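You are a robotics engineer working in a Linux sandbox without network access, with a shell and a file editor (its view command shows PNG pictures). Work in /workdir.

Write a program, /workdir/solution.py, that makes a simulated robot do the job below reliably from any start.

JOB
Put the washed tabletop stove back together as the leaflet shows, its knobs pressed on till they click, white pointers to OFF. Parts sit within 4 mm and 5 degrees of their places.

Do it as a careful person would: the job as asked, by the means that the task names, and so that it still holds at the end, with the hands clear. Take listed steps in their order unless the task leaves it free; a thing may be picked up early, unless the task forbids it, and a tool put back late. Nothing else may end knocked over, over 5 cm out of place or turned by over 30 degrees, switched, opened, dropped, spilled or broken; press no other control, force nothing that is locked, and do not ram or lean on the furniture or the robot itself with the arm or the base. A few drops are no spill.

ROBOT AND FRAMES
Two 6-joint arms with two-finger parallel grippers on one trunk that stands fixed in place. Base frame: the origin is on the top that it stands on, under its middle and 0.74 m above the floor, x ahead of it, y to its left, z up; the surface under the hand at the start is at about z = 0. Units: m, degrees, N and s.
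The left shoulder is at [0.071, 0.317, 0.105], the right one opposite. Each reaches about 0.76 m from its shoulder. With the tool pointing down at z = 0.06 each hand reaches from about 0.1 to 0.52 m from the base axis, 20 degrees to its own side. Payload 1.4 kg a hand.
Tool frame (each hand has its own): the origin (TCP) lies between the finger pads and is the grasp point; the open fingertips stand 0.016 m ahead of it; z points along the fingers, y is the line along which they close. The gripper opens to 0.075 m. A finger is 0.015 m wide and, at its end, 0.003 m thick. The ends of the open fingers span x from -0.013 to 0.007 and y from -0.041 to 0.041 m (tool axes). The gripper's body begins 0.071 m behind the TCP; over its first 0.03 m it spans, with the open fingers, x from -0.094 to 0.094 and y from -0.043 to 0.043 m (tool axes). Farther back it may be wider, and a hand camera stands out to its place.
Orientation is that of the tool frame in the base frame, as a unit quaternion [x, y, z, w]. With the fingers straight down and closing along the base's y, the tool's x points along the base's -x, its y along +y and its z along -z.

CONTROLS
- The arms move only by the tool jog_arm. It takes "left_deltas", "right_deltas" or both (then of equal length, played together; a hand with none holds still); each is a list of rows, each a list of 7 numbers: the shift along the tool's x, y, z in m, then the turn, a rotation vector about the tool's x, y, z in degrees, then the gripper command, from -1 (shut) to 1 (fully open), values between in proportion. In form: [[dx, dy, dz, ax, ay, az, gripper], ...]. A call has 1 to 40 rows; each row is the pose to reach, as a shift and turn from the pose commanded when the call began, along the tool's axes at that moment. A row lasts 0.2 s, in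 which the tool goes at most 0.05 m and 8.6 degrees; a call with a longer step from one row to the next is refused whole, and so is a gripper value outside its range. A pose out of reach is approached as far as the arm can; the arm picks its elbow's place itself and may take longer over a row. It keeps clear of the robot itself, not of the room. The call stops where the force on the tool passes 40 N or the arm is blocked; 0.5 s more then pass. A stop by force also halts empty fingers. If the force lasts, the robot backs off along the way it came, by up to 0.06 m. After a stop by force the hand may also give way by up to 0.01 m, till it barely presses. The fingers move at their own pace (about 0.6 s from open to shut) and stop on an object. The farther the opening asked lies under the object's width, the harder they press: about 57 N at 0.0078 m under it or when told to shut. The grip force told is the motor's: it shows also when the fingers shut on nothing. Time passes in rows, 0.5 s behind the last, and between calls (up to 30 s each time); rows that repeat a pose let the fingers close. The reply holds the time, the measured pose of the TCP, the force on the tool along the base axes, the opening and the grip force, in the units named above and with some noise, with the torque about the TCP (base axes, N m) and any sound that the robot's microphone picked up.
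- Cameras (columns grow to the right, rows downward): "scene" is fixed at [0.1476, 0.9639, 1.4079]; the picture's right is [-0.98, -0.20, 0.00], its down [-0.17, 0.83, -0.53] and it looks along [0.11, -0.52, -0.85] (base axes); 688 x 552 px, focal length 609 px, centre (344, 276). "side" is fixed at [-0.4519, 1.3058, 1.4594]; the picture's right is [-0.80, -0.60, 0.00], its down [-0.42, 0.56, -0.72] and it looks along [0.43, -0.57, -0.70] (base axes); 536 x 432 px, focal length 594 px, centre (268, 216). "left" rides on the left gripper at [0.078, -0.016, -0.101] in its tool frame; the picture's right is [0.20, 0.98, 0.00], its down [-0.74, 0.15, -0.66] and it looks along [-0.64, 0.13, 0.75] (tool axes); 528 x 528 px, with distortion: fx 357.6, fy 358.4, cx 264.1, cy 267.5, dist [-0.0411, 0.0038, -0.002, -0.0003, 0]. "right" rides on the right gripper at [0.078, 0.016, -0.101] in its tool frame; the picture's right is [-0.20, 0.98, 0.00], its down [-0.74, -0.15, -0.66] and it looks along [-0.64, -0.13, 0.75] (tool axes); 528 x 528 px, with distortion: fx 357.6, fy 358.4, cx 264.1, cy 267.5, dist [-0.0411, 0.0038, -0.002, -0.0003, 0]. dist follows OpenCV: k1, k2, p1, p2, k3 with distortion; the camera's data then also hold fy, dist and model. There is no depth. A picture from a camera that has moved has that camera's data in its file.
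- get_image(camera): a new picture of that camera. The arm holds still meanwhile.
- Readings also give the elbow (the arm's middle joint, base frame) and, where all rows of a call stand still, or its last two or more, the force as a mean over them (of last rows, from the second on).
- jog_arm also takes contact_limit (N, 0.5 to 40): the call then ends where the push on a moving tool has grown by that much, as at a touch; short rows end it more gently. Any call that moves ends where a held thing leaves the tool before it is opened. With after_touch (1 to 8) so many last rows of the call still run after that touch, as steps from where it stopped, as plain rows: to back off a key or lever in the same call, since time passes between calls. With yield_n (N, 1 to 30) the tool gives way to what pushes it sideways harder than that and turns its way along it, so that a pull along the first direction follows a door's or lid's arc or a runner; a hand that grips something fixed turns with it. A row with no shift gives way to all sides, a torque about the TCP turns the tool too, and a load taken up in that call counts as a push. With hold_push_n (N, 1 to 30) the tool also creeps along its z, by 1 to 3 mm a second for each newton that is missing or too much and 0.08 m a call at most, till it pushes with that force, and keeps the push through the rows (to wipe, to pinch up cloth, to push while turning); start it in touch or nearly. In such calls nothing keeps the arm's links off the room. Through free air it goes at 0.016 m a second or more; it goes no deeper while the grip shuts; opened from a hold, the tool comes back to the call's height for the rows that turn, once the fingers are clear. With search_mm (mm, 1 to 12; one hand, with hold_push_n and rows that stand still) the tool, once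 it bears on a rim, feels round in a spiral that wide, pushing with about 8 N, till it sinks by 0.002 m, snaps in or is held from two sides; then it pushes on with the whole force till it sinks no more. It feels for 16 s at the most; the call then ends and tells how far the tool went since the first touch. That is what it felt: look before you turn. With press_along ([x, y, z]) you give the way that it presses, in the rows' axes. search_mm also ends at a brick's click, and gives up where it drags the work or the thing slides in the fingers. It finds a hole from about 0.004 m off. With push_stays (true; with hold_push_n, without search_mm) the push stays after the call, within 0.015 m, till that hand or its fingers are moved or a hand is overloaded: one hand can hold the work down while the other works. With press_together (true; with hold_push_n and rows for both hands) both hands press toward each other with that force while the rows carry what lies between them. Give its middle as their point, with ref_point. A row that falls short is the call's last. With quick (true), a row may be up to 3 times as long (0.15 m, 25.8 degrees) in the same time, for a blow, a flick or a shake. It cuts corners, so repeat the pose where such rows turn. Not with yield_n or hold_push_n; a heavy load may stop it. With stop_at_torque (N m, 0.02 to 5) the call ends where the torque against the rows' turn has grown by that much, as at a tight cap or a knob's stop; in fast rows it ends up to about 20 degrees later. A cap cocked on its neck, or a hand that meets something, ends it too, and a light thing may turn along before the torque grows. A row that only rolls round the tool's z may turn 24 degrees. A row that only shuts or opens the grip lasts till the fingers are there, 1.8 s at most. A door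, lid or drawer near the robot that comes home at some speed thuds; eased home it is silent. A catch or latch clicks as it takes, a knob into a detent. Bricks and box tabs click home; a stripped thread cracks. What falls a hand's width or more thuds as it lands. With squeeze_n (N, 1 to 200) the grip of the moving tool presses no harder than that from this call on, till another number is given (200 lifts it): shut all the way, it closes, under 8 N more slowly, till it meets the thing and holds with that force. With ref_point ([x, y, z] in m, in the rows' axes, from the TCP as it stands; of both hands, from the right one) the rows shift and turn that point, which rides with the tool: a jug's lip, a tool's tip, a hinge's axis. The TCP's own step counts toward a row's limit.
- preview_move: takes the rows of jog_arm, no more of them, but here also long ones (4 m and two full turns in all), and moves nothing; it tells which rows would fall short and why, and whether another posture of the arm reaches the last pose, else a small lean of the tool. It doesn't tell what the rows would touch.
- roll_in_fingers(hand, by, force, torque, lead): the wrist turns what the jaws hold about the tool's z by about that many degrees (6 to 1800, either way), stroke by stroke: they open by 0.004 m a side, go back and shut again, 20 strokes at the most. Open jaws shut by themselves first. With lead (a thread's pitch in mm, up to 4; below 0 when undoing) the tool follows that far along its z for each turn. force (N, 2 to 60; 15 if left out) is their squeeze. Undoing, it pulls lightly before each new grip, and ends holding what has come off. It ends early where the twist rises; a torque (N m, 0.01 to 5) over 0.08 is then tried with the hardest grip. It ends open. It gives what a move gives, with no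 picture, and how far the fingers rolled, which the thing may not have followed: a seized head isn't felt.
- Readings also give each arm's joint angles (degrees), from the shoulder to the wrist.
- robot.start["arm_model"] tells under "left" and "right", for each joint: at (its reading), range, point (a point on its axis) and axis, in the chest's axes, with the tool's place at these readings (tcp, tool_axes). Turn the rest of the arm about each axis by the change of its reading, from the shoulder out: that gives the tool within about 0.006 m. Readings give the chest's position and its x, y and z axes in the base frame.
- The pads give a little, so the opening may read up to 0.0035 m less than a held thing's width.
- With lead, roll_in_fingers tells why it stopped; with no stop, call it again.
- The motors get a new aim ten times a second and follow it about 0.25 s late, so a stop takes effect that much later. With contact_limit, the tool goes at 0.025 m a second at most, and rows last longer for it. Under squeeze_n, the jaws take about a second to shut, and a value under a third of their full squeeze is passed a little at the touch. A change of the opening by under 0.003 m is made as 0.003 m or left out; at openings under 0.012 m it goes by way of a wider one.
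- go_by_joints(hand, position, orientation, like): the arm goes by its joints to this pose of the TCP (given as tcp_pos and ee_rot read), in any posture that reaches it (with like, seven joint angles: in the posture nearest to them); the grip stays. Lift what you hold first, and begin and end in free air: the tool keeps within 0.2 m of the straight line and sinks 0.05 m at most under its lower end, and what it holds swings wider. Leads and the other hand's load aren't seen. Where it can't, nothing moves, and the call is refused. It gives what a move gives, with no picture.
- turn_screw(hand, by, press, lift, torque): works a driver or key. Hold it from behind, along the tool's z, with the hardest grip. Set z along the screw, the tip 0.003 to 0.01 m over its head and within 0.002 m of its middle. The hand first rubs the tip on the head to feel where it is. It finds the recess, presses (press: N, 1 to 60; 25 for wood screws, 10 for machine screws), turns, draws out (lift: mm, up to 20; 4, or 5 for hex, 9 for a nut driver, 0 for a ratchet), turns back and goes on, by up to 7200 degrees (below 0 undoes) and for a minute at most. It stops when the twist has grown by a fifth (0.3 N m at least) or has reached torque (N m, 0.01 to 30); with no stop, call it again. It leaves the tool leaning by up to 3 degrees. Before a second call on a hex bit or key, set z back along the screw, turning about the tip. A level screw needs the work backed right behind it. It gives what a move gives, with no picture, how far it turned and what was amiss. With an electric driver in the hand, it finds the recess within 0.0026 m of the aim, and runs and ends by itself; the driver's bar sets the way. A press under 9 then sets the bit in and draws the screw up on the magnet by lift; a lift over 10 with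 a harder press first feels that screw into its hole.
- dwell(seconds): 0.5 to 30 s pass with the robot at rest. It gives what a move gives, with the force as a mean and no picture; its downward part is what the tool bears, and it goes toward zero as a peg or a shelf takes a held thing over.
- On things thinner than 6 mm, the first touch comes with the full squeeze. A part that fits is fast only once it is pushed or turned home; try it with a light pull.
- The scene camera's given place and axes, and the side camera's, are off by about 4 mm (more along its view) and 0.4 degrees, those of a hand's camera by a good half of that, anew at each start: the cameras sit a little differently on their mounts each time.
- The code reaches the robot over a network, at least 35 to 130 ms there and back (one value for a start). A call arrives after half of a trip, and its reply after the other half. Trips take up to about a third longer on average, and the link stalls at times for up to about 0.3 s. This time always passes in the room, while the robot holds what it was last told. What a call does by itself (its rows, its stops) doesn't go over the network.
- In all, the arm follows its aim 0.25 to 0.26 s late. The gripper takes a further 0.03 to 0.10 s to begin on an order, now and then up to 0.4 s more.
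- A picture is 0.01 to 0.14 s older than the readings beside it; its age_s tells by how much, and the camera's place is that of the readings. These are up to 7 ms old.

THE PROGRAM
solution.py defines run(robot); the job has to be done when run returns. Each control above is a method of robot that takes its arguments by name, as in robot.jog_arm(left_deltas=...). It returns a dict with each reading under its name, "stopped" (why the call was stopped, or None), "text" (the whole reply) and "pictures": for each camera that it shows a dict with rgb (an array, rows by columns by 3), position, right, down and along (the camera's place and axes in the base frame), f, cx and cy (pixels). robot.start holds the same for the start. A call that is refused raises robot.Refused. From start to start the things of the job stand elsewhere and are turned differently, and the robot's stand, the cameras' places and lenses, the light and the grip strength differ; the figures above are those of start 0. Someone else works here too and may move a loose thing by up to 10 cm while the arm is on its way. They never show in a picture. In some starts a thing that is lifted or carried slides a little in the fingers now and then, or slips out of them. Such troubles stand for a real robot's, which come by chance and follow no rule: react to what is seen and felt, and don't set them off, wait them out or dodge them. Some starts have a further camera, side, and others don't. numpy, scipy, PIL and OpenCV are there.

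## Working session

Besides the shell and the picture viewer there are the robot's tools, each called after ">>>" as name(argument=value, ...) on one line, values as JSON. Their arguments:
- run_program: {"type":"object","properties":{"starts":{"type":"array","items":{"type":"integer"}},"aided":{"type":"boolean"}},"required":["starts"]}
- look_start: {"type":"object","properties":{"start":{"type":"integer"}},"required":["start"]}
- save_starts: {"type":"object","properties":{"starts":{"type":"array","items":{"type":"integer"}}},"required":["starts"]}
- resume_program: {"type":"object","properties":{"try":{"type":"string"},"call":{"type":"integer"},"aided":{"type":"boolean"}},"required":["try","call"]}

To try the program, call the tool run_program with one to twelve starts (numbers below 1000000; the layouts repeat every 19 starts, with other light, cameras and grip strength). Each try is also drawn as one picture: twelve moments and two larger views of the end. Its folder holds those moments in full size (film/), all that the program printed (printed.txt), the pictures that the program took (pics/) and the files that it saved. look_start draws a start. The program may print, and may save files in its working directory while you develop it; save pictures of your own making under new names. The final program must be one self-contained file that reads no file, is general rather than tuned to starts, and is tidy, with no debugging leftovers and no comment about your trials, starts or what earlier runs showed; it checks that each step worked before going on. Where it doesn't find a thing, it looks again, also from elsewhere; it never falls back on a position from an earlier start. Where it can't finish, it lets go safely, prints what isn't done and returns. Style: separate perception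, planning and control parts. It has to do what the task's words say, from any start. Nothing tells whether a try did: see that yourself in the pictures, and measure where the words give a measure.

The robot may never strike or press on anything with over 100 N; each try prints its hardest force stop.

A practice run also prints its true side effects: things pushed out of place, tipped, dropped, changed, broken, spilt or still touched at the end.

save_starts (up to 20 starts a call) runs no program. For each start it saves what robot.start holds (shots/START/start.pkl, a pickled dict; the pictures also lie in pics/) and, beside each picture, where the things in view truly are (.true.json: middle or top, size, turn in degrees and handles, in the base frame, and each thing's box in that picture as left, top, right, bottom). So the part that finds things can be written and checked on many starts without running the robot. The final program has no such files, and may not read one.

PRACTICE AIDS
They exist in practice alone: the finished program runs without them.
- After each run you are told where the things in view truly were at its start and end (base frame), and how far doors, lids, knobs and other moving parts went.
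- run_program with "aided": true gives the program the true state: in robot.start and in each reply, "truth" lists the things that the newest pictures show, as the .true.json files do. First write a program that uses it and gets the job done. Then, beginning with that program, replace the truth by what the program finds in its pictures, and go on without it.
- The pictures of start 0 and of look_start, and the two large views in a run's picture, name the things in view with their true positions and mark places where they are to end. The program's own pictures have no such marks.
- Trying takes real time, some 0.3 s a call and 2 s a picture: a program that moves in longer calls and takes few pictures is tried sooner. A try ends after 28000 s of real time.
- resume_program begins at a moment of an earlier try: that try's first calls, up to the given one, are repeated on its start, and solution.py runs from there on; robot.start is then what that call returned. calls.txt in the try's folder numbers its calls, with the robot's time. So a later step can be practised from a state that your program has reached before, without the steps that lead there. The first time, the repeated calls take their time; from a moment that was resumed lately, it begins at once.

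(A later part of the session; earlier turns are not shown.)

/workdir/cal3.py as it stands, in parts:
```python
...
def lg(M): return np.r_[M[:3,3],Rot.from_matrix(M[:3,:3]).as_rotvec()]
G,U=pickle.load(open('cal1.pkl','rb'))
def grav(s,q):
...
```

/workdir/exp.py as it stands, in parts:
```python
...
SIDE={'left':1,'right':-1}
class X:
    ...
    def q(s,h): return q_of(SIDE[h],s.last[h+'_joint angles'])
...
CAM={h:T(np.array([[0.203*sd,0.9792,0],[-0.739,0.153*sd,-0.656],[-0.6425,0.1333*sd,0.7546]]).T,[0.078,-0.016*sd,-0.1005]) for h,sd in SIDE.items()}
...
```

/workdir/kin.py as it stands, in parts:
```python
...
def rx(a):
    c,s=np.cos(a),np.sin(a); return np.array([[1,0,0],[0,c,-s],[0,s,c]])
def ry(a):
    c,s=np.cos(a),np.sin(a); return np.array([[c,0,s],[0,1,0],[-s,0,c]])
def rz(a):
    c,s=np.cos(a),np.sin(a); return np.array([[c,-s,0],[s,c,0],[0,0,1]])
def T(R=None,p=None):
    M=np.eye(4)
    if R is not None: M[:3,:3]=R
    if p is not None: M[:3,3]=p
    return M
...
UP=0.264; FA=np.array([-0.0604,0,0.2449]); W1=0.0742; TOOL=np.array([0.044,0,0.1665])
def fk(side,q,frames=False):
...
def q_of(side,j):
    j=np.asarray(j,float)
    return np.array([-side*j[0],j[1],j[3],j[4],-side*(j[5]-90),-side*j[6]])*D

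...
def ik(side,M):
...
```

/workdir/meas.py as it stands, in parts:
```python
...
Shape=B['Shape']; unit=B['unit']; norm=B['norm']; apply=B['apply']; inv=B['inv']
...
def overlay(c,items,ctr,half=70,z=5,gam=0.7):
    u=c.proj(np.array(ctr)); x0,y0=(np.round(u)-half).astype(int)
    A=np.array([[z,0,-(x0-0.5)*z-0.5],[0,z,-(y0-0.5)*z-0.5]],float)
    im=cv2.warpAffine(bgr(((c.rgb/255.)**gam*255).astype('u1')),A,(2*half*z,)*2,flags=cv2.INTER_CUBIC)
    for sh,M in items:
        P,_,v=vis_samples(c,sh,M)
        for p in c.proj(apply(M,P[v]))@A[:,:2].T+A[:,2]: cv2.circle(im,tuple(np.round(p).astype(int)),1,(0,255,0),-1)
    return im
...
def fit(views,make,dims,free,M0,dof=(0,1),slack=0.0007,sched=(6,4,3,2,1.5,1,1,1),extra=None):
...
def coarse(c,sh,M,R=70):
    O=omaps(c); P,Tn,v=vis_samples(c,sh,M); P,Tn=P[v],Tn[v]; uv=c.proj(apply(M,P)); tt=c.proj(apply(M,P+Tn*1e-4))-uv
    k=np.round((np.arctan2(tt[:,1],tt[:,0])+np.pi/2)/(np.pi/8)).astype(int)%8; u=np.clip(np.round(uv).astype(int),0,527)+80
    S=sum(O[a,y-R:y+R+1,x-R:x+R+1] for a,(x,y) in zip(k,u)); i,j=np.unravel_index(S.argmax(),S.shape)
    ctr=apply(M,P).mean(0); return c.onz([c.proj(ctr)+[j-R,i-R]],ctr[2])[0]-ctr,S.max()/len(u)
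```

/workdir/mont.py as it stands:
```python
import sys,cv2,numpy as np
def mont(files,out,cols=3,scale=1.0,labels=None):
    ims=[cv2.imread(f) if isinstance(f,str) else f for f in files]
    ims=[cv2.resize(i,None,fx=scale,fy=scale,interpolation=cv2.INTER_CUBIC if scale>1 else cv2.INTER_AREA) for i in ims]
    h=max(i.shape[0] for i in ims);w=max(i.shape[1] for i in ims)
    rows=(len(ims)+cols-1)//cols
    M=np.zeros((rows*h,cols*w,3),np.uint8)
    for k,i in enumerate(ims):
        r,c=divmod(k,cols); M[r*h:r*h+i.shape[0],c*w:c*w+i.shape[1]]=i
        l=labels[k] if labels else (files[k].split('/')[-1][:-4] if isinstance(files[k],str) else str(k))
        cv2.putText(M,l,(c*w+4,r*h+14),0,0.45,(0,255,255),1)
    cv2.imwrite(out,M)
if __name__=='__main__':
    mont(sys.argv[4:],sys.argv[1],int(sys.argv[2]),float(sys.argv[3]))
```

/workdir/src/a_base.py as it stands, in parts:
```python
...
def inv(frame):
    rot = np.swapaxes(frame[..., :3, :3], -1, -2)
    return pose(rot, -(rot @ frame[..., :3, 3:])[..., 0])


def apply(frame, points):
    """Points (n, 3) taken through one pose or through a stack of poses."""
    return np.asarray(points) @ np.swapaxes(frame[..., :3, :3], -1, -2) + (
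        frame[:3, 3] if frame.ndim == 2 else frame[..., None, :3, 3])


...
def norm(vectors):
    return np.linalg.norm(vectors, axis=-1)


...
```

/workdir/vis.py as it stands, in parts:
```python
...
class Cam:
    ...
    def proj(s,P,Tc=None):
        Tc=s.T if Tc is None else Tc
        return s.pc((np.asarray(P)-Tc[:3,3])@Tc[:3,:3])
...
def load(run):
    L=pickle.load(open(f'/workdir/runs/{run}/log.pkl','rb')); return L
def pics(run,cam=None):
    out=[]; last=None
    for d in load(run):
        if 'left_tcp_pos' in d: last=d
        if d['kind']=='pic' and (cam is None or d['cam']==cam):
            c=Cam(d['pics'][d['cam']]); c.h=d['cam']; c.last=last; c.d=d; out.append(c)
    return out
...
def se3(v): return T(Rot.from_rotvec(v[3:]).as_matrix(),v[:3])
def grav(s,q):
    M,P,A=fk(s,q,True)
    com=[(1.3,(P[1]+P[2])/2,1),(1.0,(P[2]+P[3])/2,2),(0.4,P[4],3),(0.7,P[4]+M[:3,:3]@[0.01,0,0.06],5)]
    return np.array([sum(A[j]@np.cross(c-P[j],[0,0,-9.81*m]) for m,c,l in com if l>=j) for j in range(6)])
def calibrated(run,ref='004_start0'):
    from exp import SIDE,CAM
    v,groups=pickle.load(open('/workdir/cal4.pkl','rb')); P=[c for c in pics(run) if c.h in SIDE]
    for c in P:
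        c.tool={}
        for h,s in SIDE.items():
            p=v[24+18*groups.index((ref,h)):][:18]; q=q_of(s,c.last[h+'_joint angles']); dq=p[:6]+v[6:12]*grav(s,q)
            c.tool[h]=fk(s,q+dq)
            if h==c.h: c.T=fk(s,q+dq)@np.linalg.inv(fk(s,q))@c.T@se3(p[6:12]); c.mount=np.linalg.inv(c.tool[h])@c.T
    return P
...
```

View /workdir/v/a.png

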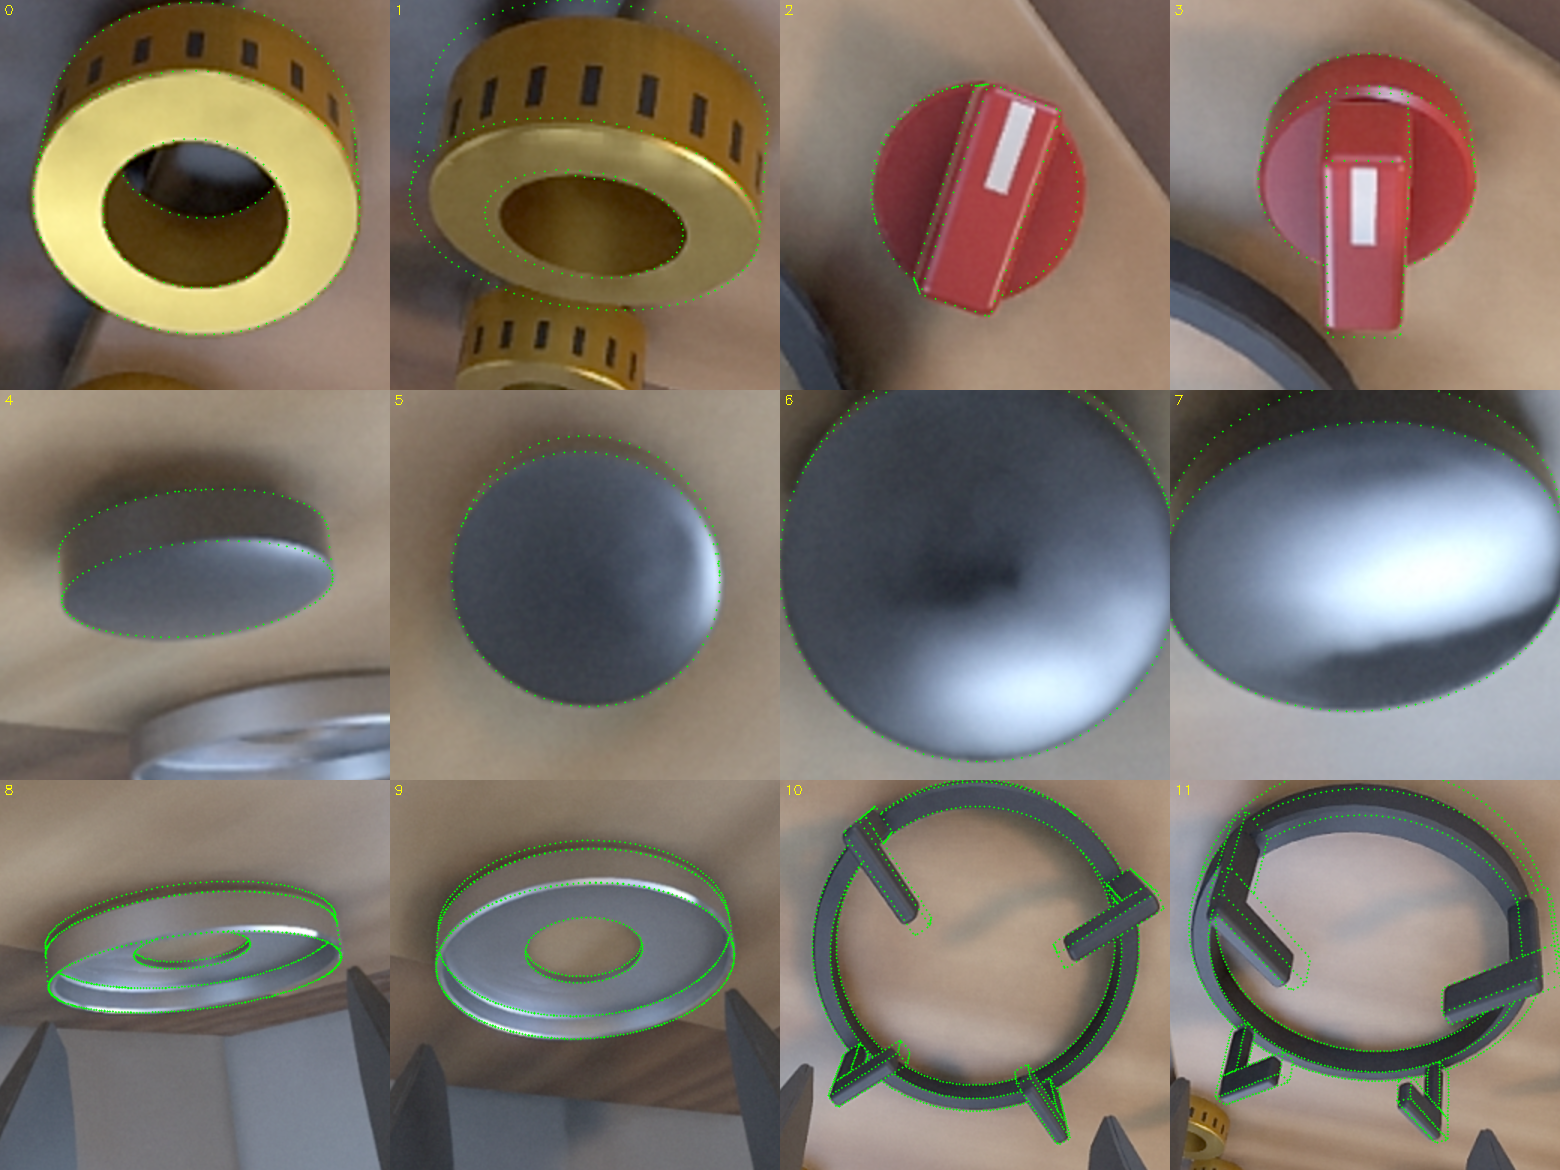

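```bash
cd /workdir; export OMP_NUM_THREADS=1; cat > cal5.py <<'E'
from vis import *
from exp import CAM,SIDE
import kin
np.set_printoptions(precision=2,suppress=True,linewidth=180)
def lg(M): return np.r_[M[:3,3],Rot.from_matrix(M[:3,:3]).as_rotvec()]
G,U=pickle.load(open('cal1.pkl','rb')); O=pickle.load(open('m2.pkl','rb'))
O=[o for i,o in enumerate(O) if i not in (0,1,2,16,17,18)]
for o in O: o['run']='004_start0'
for u in U+O:
    s=SIDE[u['h']]; u['s']=s; d=u['last']; h=u['h']
    u['q']=q_of(s,d[h+'_joint angles']); u['g']=grav(s,u['q']); u['m']=np.linalg.inv(fk(s,u['q']))@u['T']
    if 'H' in u:
        C=np.linalg.inv(u['H'])*0.25**2+np.diag([0.0004**2]*3+[(0.08*D)**2]*3); u['W']=np.linalg.cholesky(np.linalg.inv(C)).T
    else:
        r=u['pc']/np.linalg.norm(u['pc']); C=np.eye(3)*0.0008**2+np.outer(r,r)*0.002**2; u['W']=np.linalg.cholesky(np.linalg.inv(C)).T
groups=sorted({(u['run'],u['h']) for u in U})
def fk2(side,q,b,l):
    R1=Rot.from_rotvec([b[3],b[4],0]).as_matrix()@rz(q[0]); p=np.array([0.06,0.3*side,0.105])+b[:3]+R1@[0.02+l[0],l[5],0]
    R2=R1@ry(q[1]); p=p+R2@[0,0,UP+l[1]]; R3=R2@ry(q[2]); p=p+R3@(FA+[0,0,l[2]]); R4=R3@ry(q[3]); p=p+R4@[0,0,W1+l[3]]
    R6=R4@rx(q[4])@rz(q[5]); return T(R6,p+R6@(TOOL+[0,0,l[4]]))
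NG,NP=12,26
def model(v,u):
    k=groups.index((u['run'],u['h'])); g=v[:NG]; p=v[NG+NP*k:NG+NP*(k+1)]
    M=fk2(u['s'],u['q']+p[:6]+g[6:12]*u['g'],p[12:17],p[17:23])@T(None,p[23:26])@u['m']@se3(p[6:12])
    if 'pc' in u: return (np.linalg.inv(M)@np.r_[u['p'],1])[:3]-u['pc']
    S=u['S']@T(rz(g[4]),g[1:4]); Tc=u['Tc'].copy(); Tc[:3,3]*=0.9667+g[0]
    return lg(np.linalg.inv(S@Tc)@M)
n=NG+NP*len(groups); e=1e-6
for name,bs,br,ll,tl in (('none',e,e,e,e),('base',.02,e,e,e),('baserot',.02,.02,e,e),('links',e,e,.01,e),('tool',e,e,e,.02),('all',.02,.02,.01,.02)):
    sig=np.r_[0.05,0.01,0.001,0.01,0.01,1,[0.05]*6,np.tile([0.05]*6+[0.002]*3+[0.005]*3+[bs]*3+[br]*2+[ll]*6+[tl]*3,len(groups))]
    v=np.zeros(n)
    for it in range(3):
        Js=[];rs=[]
        for u in U+O:
            k=groups.index((u['run'],u['h'])); r=model(v,u); J=np.zeros((len(r),n))
            for i in [*range(NG),*range(NG+NP*k,NG+NP*(k+1))]:
                if sig[i]>2e-6: w=v.copy(); w[i]+=1e-6; J[:,i]=(model(w,u)-r)/1e-6
            rw=u['W']@r; w=1/np.sqrt(1+rw@rw/30) if len(r)==6 else 1; Js.append(u['W']@J*w); rs.append(rw*w)
        J=np.vstack(Js+[np.diag(1/sig)]); r=np.r_[np.concatenate(rs),v/sig]; v-=np.linalg.lstsq(J,r,rcond=None)[0]
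    R=np.array([model(v,u) for u in U])*[1e3,1e3,1e3,57.3,57.3,57.3]
    print(name,'cost',(r@r).round(),'mad',1.48*np.median(abs(R),0),'parts',np.std([model(v,o) for o in O],0)*1e3,'scale',round(0.9667+v[0],4),'stove',v[1:4]*1000,(v[4]/D).round(2),'flex',v[6:12]/D)
    for k,gp in enumerate(groups):
        p=v[NG+NP*k:NG+NP*(k+1)]
        if name!='none' and (k<4): print('  ',gp[0][4:],gp[1][0],p[:6]/D,p[6:9]*1000,p[9:12]/D,*( [p[12:15]*1e3] if bs>e else []),*([p[15:17]/D] if br>e else []),*([p[17:23]*1e3] if ll>e else []),*([p[23:]*1e3] if tl>e else []))
E
time python3 cal5.py
```

```text
none cost 1916.0 mad [1.06 0.68 0.84 0.22 0.16 0.19] parts [3.66 3.24 3.77] scale 0.966 stove [-19.15  -0.37   8.59] -0.18 flex [-0.    0.09  1.1   1.48  2.42  3.3 ]
base cost 794.0 mad [0.52 0.47 0.32 0.11 0.15 0.16] parts [0.57 0.84 1.47] scale 0.972 stove [-4.33 -0.51  6.06] -0.05 flex [0.   0.13 0.15 0.77 0.96 5.43]
   start0 l [-0.05 -0.56  0.31  1.31  0.07 -0.63] [ 1.38 -0.65 -2.21] [-0.19  0.24  0.12] [10.97 -0.27  0.54]
   start0 r [ 0.74 -1.14 -0.23  4.    2.49  1.08] [0.86 1.52 2.64] [ 0.08 -0.08 -0.09] [19.58  1.81 -2.79]
   start11 l [-0.26 -0.16 -0.67  3.85 -0.02  0.8 ] [-1.05  0.42 -1.84] [-0.21  0.26  0.31] [18.19 -0.01 -4.03]
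   start11 r [ 0.04 -1.17 -0.09  1.34  0.41  2.77] [-0.22 -3.08 -1.32] [ 0.02 -0.05 -0.01] [9.69 0.38 0.52]
baserot cost 530.0 mad [0.41 0.27 0.24 0.08 0.13 0.11] parts [0.66 0.78 1.29] scale 0.9693 stove [-7.28  0.28  5.95] 0.0 flex [-0.    0.06  0.19  0.53  1.83  3.79]
   start0 l [ 0.24  0.12 -0.1   1.71  0.69 -0.48] [ 1.56 -0.64 -1.12] [-0.    0.15  0.03] [ 9.64  0.78 -1.37] [ 0.11 -1.04]
   start0 r [ 0.54 -0.07 -0.66  4.1   1.9   0.92] [0.71 1.68 3.5 ] [ 0.19 -0.04 -0.05] [17.32  1.28 -3.67] [ 0.09 -0.89]
   start11 l [ 0.01  0.21 -0.08  3.56  0.77  0.96] [-0.81  0.93 -1.65] [-0.04  0.16  0.21] [18.15  0.95 -3.8 ] [ 0.3  -1.14]
   start11 r [-0.08 -0.47 -1.    1.9   0.21  2.63] [-0.32 -2.87 -0.83] [ 0.05 -0.04  0.01] [ 6.65  1.05 -2.24] [ 0.01 -0.26]
links cost 1549.0 mad [0.79 0.42 0.62 0.18 0.18 0.14] parts [3.37 2.51 3.35] scale 0.9536 stove [-22.3    0.9    9.25] -0.11 flex [-0.    0.14  0.74  2.01  1.11  3.23]
   start0 l [ 0.24 -0.99 -7.05  6.5   0.01 -0.3 ] [ 0.46 -0.49 -0.61] [-0.15  0.07  0.04] [ 0.77 -2.11 -0.2  22.19 -1.98 -4.93]
   start0 r [ 1.89 -1.55 -5.25  6.37  2.62  2.21] [1.03 1.93 1.59] [ 0.35 -0.03 -0.1 ] [13.36  0.86 -2.01 13.94  3.56 -2.4 ]
   start11 l [ 1.   -0.41 -2.83  3.62 -0.08  2.11] [-1.4   1.55  1.28] [-0.14  0.07  0.17] [ 10.51  -6.37 -10.03  -0.47  -2.02  -5.51]
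   start11 r [-0.32 -1.41 -3.21  2.04  0.43  2.52] [ 0.59 -1.05 -0.76] [0.04 0.03 0.03] [ 3.35 -1.32 -3.58  0.87  3.46  9.71]
tool cost 1913.0 mad [1.07 0.71 0.86 0.24 0.17 0.19] parts [3.72 3.24 3.63] scale 0.9646 stove [-19.79  -0.16   8.01] -0.2 flex [-0.    0.1   1.15  1.65  2.86  3.51]
   start0 l [-0.64 -0.3  -6.73  3.99  0.14 -1.07] [-0.01 -0.03 -0.06] [-0.14  0.21  0.17] [ 3.97  0.15 10.03]
   start0 r [ 0.86  0.78 -8.32  4.55  2.79  1.2 ] [ 0.1   0.12 -0.17] [1.3  0.41 0.3 ] [-0.23  3.92  9.72]
   start11 l [-0.04  0.26 -4.25  2.95 -0.12  1.23] [-0.01  0.02  0.  ] [-0.15  0.19  0.18] [-0.69 -0.68 -1.2 ]
   start11 r [ 0.88 -1.27 -4.96  2.3   0.46  3.74] [ 0.03 -0.06  0.02] [-0.09 -0.14 -0.08] [3.23 1.   5.05]
all cost 509.0 mad [0.4  0.27 0.23 0.08 0.13 0.11] parts [0.59 0.66 1.22] scale 0.9706 stove [-6.86 -0.07  5.92] 0.06 flex [-0.    0.06  0.21  0.47  1.93  4.  ]
   start0 l [ 0.2   0.03 -0.21  1.9   0.72 -0.64] [ 0.04 -0.   -0.06] [-0.01  0.11  0.08] [ 9.62  0.29 -2.43] [ 0.14 -1.08] [ 0.26  0.71  0.69 -0.43  0.02  0.69] [1.73 1.39 0.1 ]
   start0 r [ 0.66  0.04 -0.69  4.    1.86  0.97] [-0.01 -0.02  0.01] [ 0.2  -0.06 -0.04] [18.09  1.23 -3.43] [ 0.07 -0.94] [-1.72 -0.22  0.62 -0.4   0.25 -0.99] [-3.65  0.04  0.98]
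   start11 l [ 0.12  0.1  -0.19  3.73  0.8   1.04] [-0.01 -0.02 -0.03] [-0.03  0.18  0.17] [17.75  0.63 -5.47] [ 0.33 -1.15] [ 0.8   0.11  0.46 -0.97 -0.41  0.14] [ 0.24 -1.03 -1.64]
   start11 r [ 0.05 -0.13 -0.74  1.42  0.25  2.7 ] [ 0.02 -0.06 -0.01] [ 0.07 -0.05 -0.01] [ 9.01  0.82 -0.74] [ 0.16 -0.35] [-3.51  0.28  0.86 -0.12  0.15  0.46] [2.89 0.37 0.59]
real	0m7.293s
user	0m7.112s
sys	0m0.081s
```

```bash
cd /workdir; export OMP_NUM_THREADS=1; sed -i "s/^for name,bs,br,ll,tl in .*/for name,bs,br,ll,tl in (('baserot',.02,.02,e,e),):/" cal5.py; cat >> cal5.py <<'E'
pickle.dump((v,groups),open('cal5.pkl','wb'))
E
python3 cal5.py >/dev/null; cat >> vis.py <<'E'
def calibrated(run,ref='004_start0'):
    from exp import SIDE
    v,groups=pickle.load(open('/workdir/cal5.pkl','rb')); P=[c for c in pics(run) if c.h in SIDE]
    for c in P:
        c.tool={}
        for h,s in SIDE.items():
            p=v[12+26*groups.index((ref,h)):][:26]; q=q_of(s,c.last[h+'_joint angles']); dq=p[:6]+v[6:12]*grav(s,q)
            b=T(None,[0.06,0.3*s,0.105]); B=b@se3(np.r_[p[12:17],0])@np.linalg.inv(b)
            c.tool[h]=B@fk(s,q+dq)
            if h==c.h: c.T=c.tool[h]@np.linalg.inv(fk(s,q))@c.T@se3(p[6:12]); c.mount=np.linalg.inv(c.tool[h])@c.T
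    return P
E
cat > t.py <<'E'
from meas import *
P=calibrated('007_start0')
S=T(None,[0.32-0.00728,0.1+0.00028,0.05595])
def crop(c,p,half,z,gam=0.8): return overlay(c,[],apply(S,np.array([p]))[0],half,z,gam)
ims=[crop(c,[0.09,0.185,0.012],55,3) for c in P[7:11]]+[crop(c,[-0.0776,0,0.008],33,5) for c in P[12:15]]+[crop(P[12],[0.0195,0,0.015],55,3)]+[crop(c,[0.0195,0.1455,0.015],55,3) for c in P[15:19]]
mont(ims,'v/a.png',4)
# stiffness
from exp import SIDE
X=[];Y=[]
for run in ('004_start0','006_start0','007_start0'):
  for d in load(run):
    if d['kind']=='jog':
        h=d['hand']; s=SIDE[h]; M=T(Rot.from_quat(d[h+'_ee_rot']).as_matrix(),d[h+'_tcp_pos']); q=ik(s,M); qc=ik(s,d['cmd'][h])
        if q is None or qc is None: continue
        M,Pp,A=fk(s,q,True); F=np.array(d[h+'_ft_force']); t=np.array(d[h+'_wrist_torque'])
        X.append(qc-q); Y.append([A[j]@(np.cross(M[:3,3]-Pp[j],F)+t) for j in range(6)])
X=np.array(X);Y=np.array(Y)
for j in range(6):
    k=np.polyfit(X[:,j],Y[:,j],1); print(j,k,np.corrcoef(X[:,j],Y[:,j])[0,1].round(2),X[:,j].std()/D)
import json
print([ [t['yaw'] for t in json.load(open(f'shots/{i}/pics/000_scene.true.json'))['things'] if 'guard' in t['name']] for i in range(19)])
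E
python3 t.py
```

```text
0 [-18.87   0.03] -0.28 0.21290373071323818
1 [23.91  0.17] 0.47 0.5422058283570165
2 [-88.27   0.17] -0.66 0.4998488729998841
3 [8.45 0.35] 0.09 0.5118638770053449
4 [ 3.49 -0.01] 0.18 0.33449906004329866
5 [-4.04  0.  ] -0.32 0.3496861292338535
[[-2.0], [0.0], [0.0], [-1.0], [0.0], [-3.0], [1.0], [-1.0], [1.0], [1.0], [0.0], [2.0], [0.0], [-1.0], [1.0], [-2.0], [2.0], [1.0], [4.0]]
```

View /workdir/v/a.png

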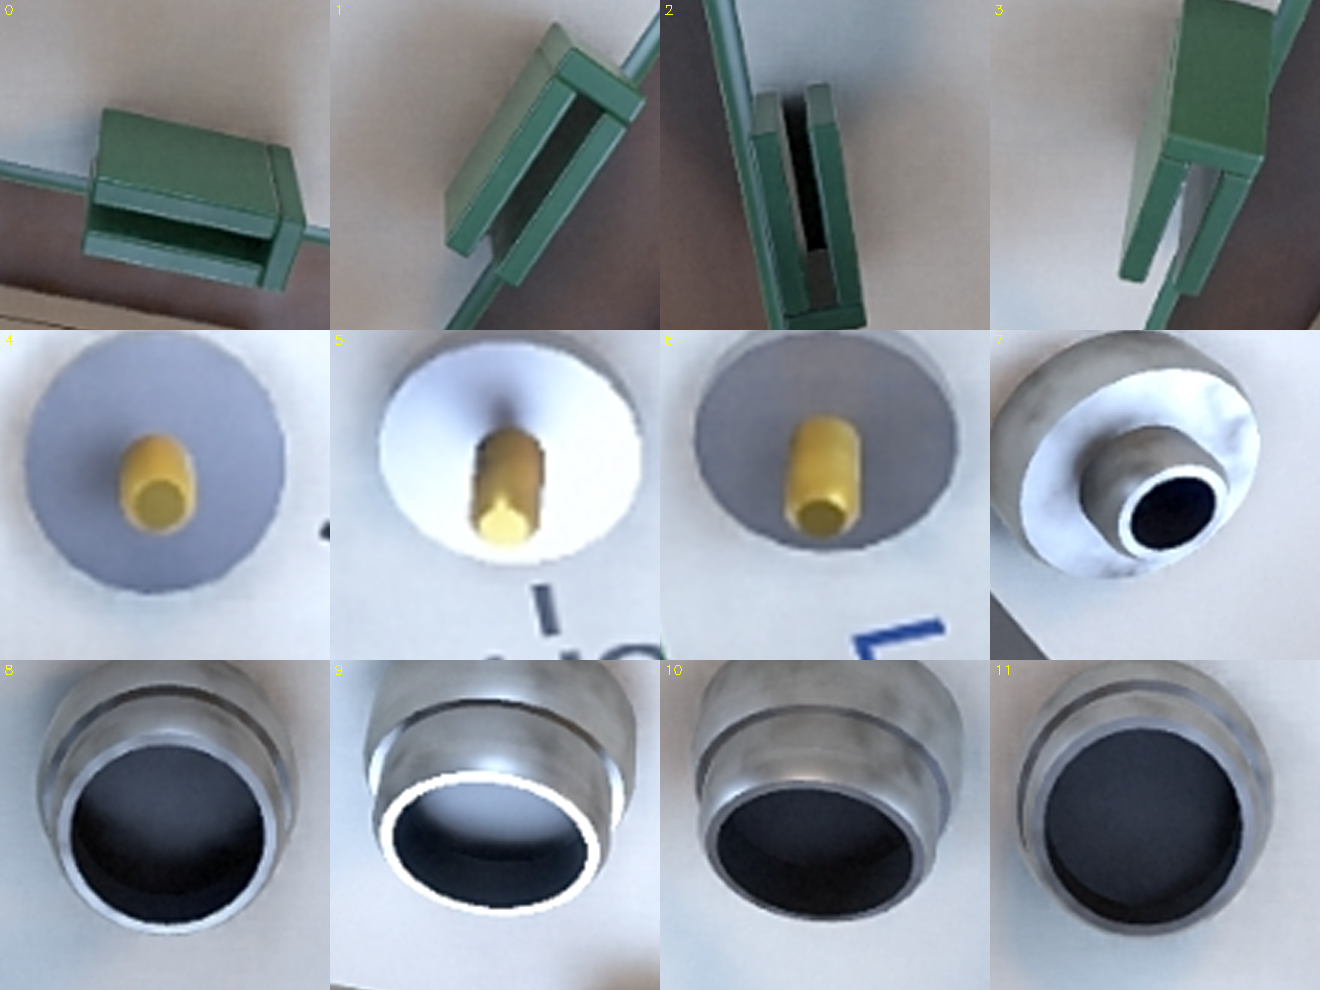

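```bash
cd /workdir; export OMP_NUM_THREADS=1; cat > m3.py <<'E'
from meas import *
P=calibrated('007_start0'); Q=calibrated('004_start0')
S=T(None,[0.32-0.00728,0.1+0.00028,0.05595]); ims=[]
def inview(c,p,dmax=0.24):
    u=c.proj(p); return 45<u[0]<480 and 45<u[1]<175 and norm(p-c.T[:3,3])<dmax and (p-c.T[:3,3])@c.T[:3,2]>0
def views(p,n=8):
    V=sorted([c for c in P+Q if inview(c,p)],key=lambda c:norm(p-c.T[:3,3]))[:n]; print('views',len(V)); return V
post=lambda rb,hb,ri,ro,h:Shape([(0,rb,0,hb),(ri,ro,hb,h)])
for y,ri in ((0.1454,15),(0,6.6),(-0.1454,10.5)):
    M=S@T(None,[0.0194,y,0]); V=views(M[:3,3]+[0,0,.015]); T0=[c.T.copy() for c in V]
    d,M2=fit(V,post,dict(rb=20,hb=15,ri=ri,ro=ri+2,h=29),['rb','hb','ri','ro','h'],M,slack=0.0004,sched=(3,2,2,1.5,1,1,1)); print((M2[:3,3]-S[:3,3])*1e3)
    ims+=[overlay(c,[(post(**d),M2)],M2[:3,3]+[0,0,.015],66,3) for c in V[:1]]
    for c,t in zip(V,T0): c.T=t
stem=lambda rd,hd,r,h,rt,ht:Shape([(0,rd,0,hd),(0,r,hd,h),(0,rt,h,ht)])
for y in (0.1454,0,-0.1454):
    M=S@T(None,[-0.0776,y,0]); V=views(M[:3,3]); T0=[c.T.copy() for c in V]
    d,M2=fit(V,stem,dict(rd=11,hd=2,r=3,h=12,rt=2,ht=14),['rd','hd','r','h','rt','ht'],M,slack=0.0004,sched=(3,2,2,1.5,1,1,1)); print((M2[:3,3]-S[:3,3])*1e3)
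    ims+=[overlay(c,[(stem(**d),M2)],M2[:3,3]+[0,0,.005],40,5) for c in V[:1]]
    for c,t in zip(V,T0): c.T=t
clip=lambda a,b,y0,y1,y2,h:Shape([],[(0,-b,-a,y0,y1,0,h),(0,a,b,y0,y1,0,h),(0,-b,b,y1,y2,0,h)])
V=P[7:12]; M=S@T(None,[0.092,0,0])
for c in V: print(coarse(c,clip(2.5,6.5,172,202,206,24),M,20))
d,M2=fit(V,clip,dict(a=2.5,b=6.5,y0=172,y1=202,y2=206,h=24),['a','b','y0','y1','y2','h'],M,dof=(0,),slack=0.0004,sched=(6,5,4,3,2,2,1.5,1,1,1)); print((M2[:3,3]-S[:3,3])*1e3)
ims+=[overlay(c,[(clip(**d),M2)],M2[:3,3]+[0,0.188,.012],66,3) for c in V]
mont(ims,'v/a.png',4)
E
python3 m3.py | sed 's/slack.*//' | grep -v '^ *-\?[0-9]'
```

```text
views 8
{'rb': 18.79, 'hb': 12.55, 'ri': 14.52, 'ro': 15.85, 'h': 24.11} [331.14 245.9   55.95] 0.0 
[ 18.42 145.62   0.  ]
views 3
{'rb': 18.49, 'hb': 13.56, 'ri': 7.0, 'ro': 8.06, 'h': 25.24} [329.66 100.07  55.95] 0.0 
[16.94 -0.21  0.  ]
views 2
{'rb': 18.94, 'hb': 13.8, 'ri': 10.56, 'ro': 12.02, 'h': 24.3} [331.44 -45.02  55.95] 0.0 
[  18.72 -145.3     0.  ]
views 5
{'rd': 11.0, 'hd': 2.69, 'r': 2.91, 'h': 10.59, 'rt': 2.02, 'ht': 12.33} [234.89 245.7   55.95] 0.0 
[-77.83 145.42   0.  ]
views 8
{'rd': 11.0, 'hd': 2.78, 'r': 2.93, 'h': 10.4, 'rt': 2.03, 'ht': 12.34} [235.16 100.62  55.95] 0.0 
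[-77.56   0.34   0.  ]
views 8
{'rd': 10.93, 'hd': 3.07, 'r': 2.84, 'h': 10.65, 'rt': 2.41, 'ht': 12.14} [235.18 -45.73  55.95] 0.0 
[ -77.54 -146.01    0.  ]
(array([0., 0., 0.]), np.float32(0.62461704))
(array([ 0.,  0., -0.]), np.float32(0.5363265))
(array([0., 0., 0.]), np.float32(0.49843943))
(array([0., 0., 0.]), np.float32(0.631553))
(array([0., 0., 0.]), np.float32(0.5534154))
{'a': 2.03, 'b': 5.93, 'y0': 174.88, 'y1': 204.55, 'y2': 204.57, 'h': 24.51} [406.35 100.28  55.95] 0.0 
[93.63  0.    0.  ]
```

View /workdir/v/a.png

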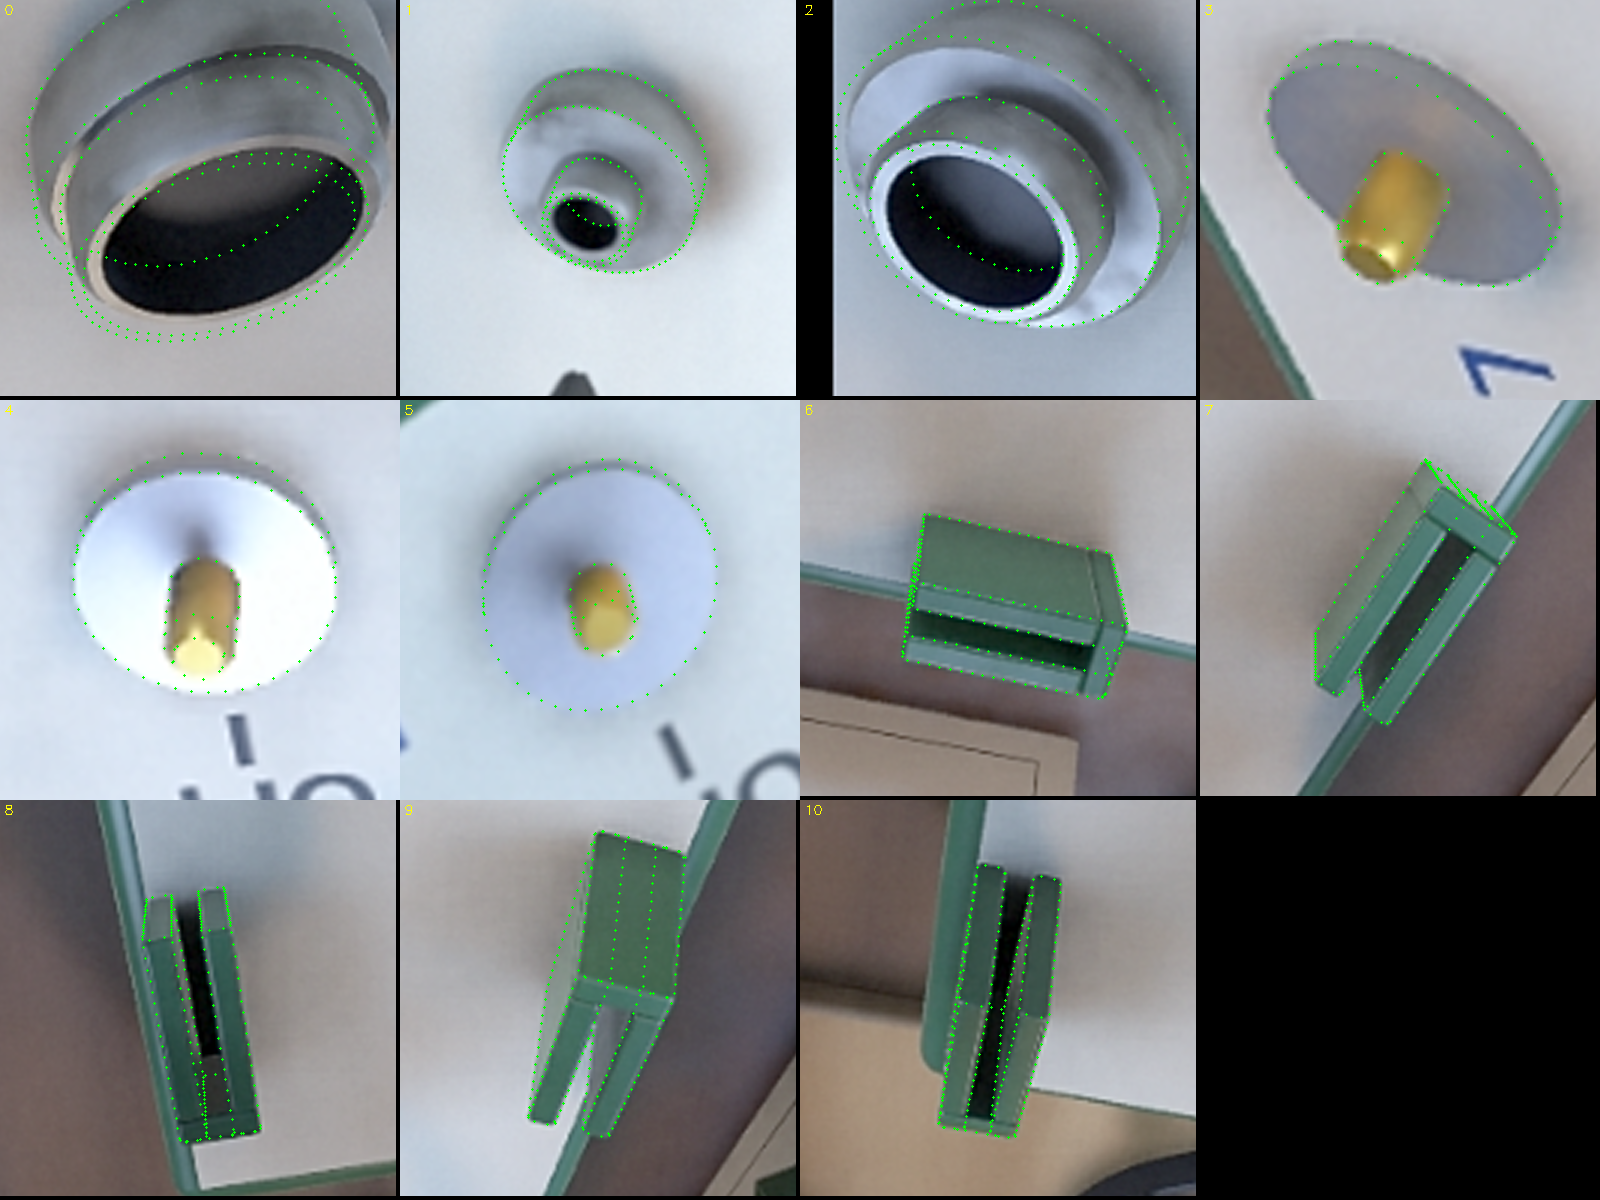

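```bash
cd /workdir; export OMP_NUM_THREADS=1; df -h . | tail -1; ls runs/007_start0 runs/007_start0/pics | head -24; cat > t.py <<'E'
from vis import *
L=load('007_start0')
d=[d for d in L if d['kind']=='jog'][5]; print(d['text']); print({k:v for k,v in d.items() if k not in('text','cmd','truth','pics')}); print(d['pics'].keys())
d=[d for d in L if d['kind']=='pic'][5]; print(d['text'], d['taken']); print({k:v for k,v in d['pics']['left'].items() if k!='rgb'})
print(L[0].keys())
E
python3 t.py; head -8 runs/007_start0/calls.txt | cut -c1-200
```

```text
/dev/vda        252G  1.8G   80G   3% /
runs/007_start0:
calls.txt
film
film.png
log.pkl
pics
printed.txt
solution.py

runs/007_start0/pics:
000_left.json
000_left.png
000_right.json
000_right.png
000_scene.json
000_scene.png
000_side.json
000_side.png
007_left.json
007_left.png
012_left.json
012_left.png
017_left.json
017_left.png
clock: 9.6
left_tcp_pos: [0.2573, 0.4976, 0.1046]
left_ee_rot: [-0.343, 0.939, -0.004, -0.034]
left_ft_force: [0.4, 2.4, -0.3]
left_wrist_torque: [-0.03, -0.01, -0.04]
left_gripper_width: 0.075
left_grip_force: 0.1
left_joint angles: [-43.8, 14.7, 0.0, 93.4, 75.6, 91.1, -3.6]
left_elbow: [0.1229, 0.36, 0.3601]
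right_tcp_pos: [0.3995, -0.2959, 0.2165]
right_ee_rot: [0.0, 0.978, 0.002, 0.207]
right_ft_force: [3.6, 0.2, 2.3]
right_wrist_torque: [0.06, 0.05, 0.01]
right_gripper_width: 0.075
right_grip_force: 0.1
right_joint angles: [0.7, 5.5, 0.0, 78.2, 72.4, 90.1, 0.6]
right_elbow: [0.105, -0.2992, 0.3678]
left joints allow a turn about the tool's z of: [120.0, -130.0]
chest position: [-0.0001, -0.0002, 0.1051]
chest axes: [[1.0, 0.0, 0.0], [0.0, 1.0, 0.0], [0.0, 0.0, 1.0]]
{'stopped': None, 'clock': 9.6, 'left_tcp_pos': [0.2573, 0.4976, 0.1046], 'left_ee_rot': [-0.343, 0.939, -0.004, -0.034], 'left_ft_force': [0.4, 2.4, -0.3], 'left_wrist_torque': [-0.03, -0.01, -0.04], 'left_gripper_width': 0.075, 'left_grip_force': 0.1, 'left_joint angles': [-43.8, 14.7, 0.0, 93.4, 75.6, 91.1, -3.6], 'left_elbow': [0.1229, 0.36, 0.3601], 'right_tcp_pos': [0.3995, -0.2959, 0.2165], 'right_ee_rot': [0.0, 0.978, 0.002, 0.207], 'right_ft_force': [3.6, 0.2, 2.3], 'right_wrist_torque': [0.06, 0.05, 0.01], 'right_gripper_width': 0.075, 'right_grip_force': 0.1, 'right_joint angles': [0.7, 5.5, 0.0, 78.2, 72.4, 90.1, 0.6], 'right_elbow': [0.105, -0.2992, 0.3678], "left joints allow a turn about the tool's z of": [120.0, -130.0], 'chest position': [-0.0001, -0.0002, 0.1051], 'chest axes': [[1.0, 0.0, 0.0], [0.0, 1.0, 0.0], [0.0, 0.0, 1.0]], 'kind': 'jog', 'hand': 'left', 'kw': {}}
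dict_keys([])
taken 
{'position': array([0.3539, 0.34  , 0.1084]), 'right': array([-0.3312,  0.936 , -0.1194]), 'down': array([0.1719, 0.1843, 0.9677]), 'along': array([ 0.9278,  0.2999, -0.2219]), 'f': 357.6, 'cx': 264.1, 'cy': 267.5, 'fy': 358.4, 'dist': array([-0.0411,  0.0038, -0.002 , -0.0003,  0.    ]), 'model': 'radial', 'age_s': 0.133}
dict_keys(['stopped', 'text', 'clock', 'left_tcp_pos', 'left_ee_rot', 'left_ft_force', 'left_wrist_torque', 'left_gripper_width', 'left_grip_force', 'left_joint angles', 'left_elbow', 'right_tcp_pos', 'right_ee_rot', 'right_ft_force', 'right_wrist_torque', 'right_gripper_width', 'right_grip_force', 'right_joint angles', 'right_elbow', 'chest position', 'chest axes', 'arm_model', 'kind', 'cmd', 'pics'])
1 1.6 s jog_arm
2 3.2 s jog_arm
3 4.4 s jog_arm
4 6.8 s jog_arm
5 8.3 s jog_arm
6 8.4 s get_image
7 9.6 s jog_arm
8 11.2 s jog_arm
```

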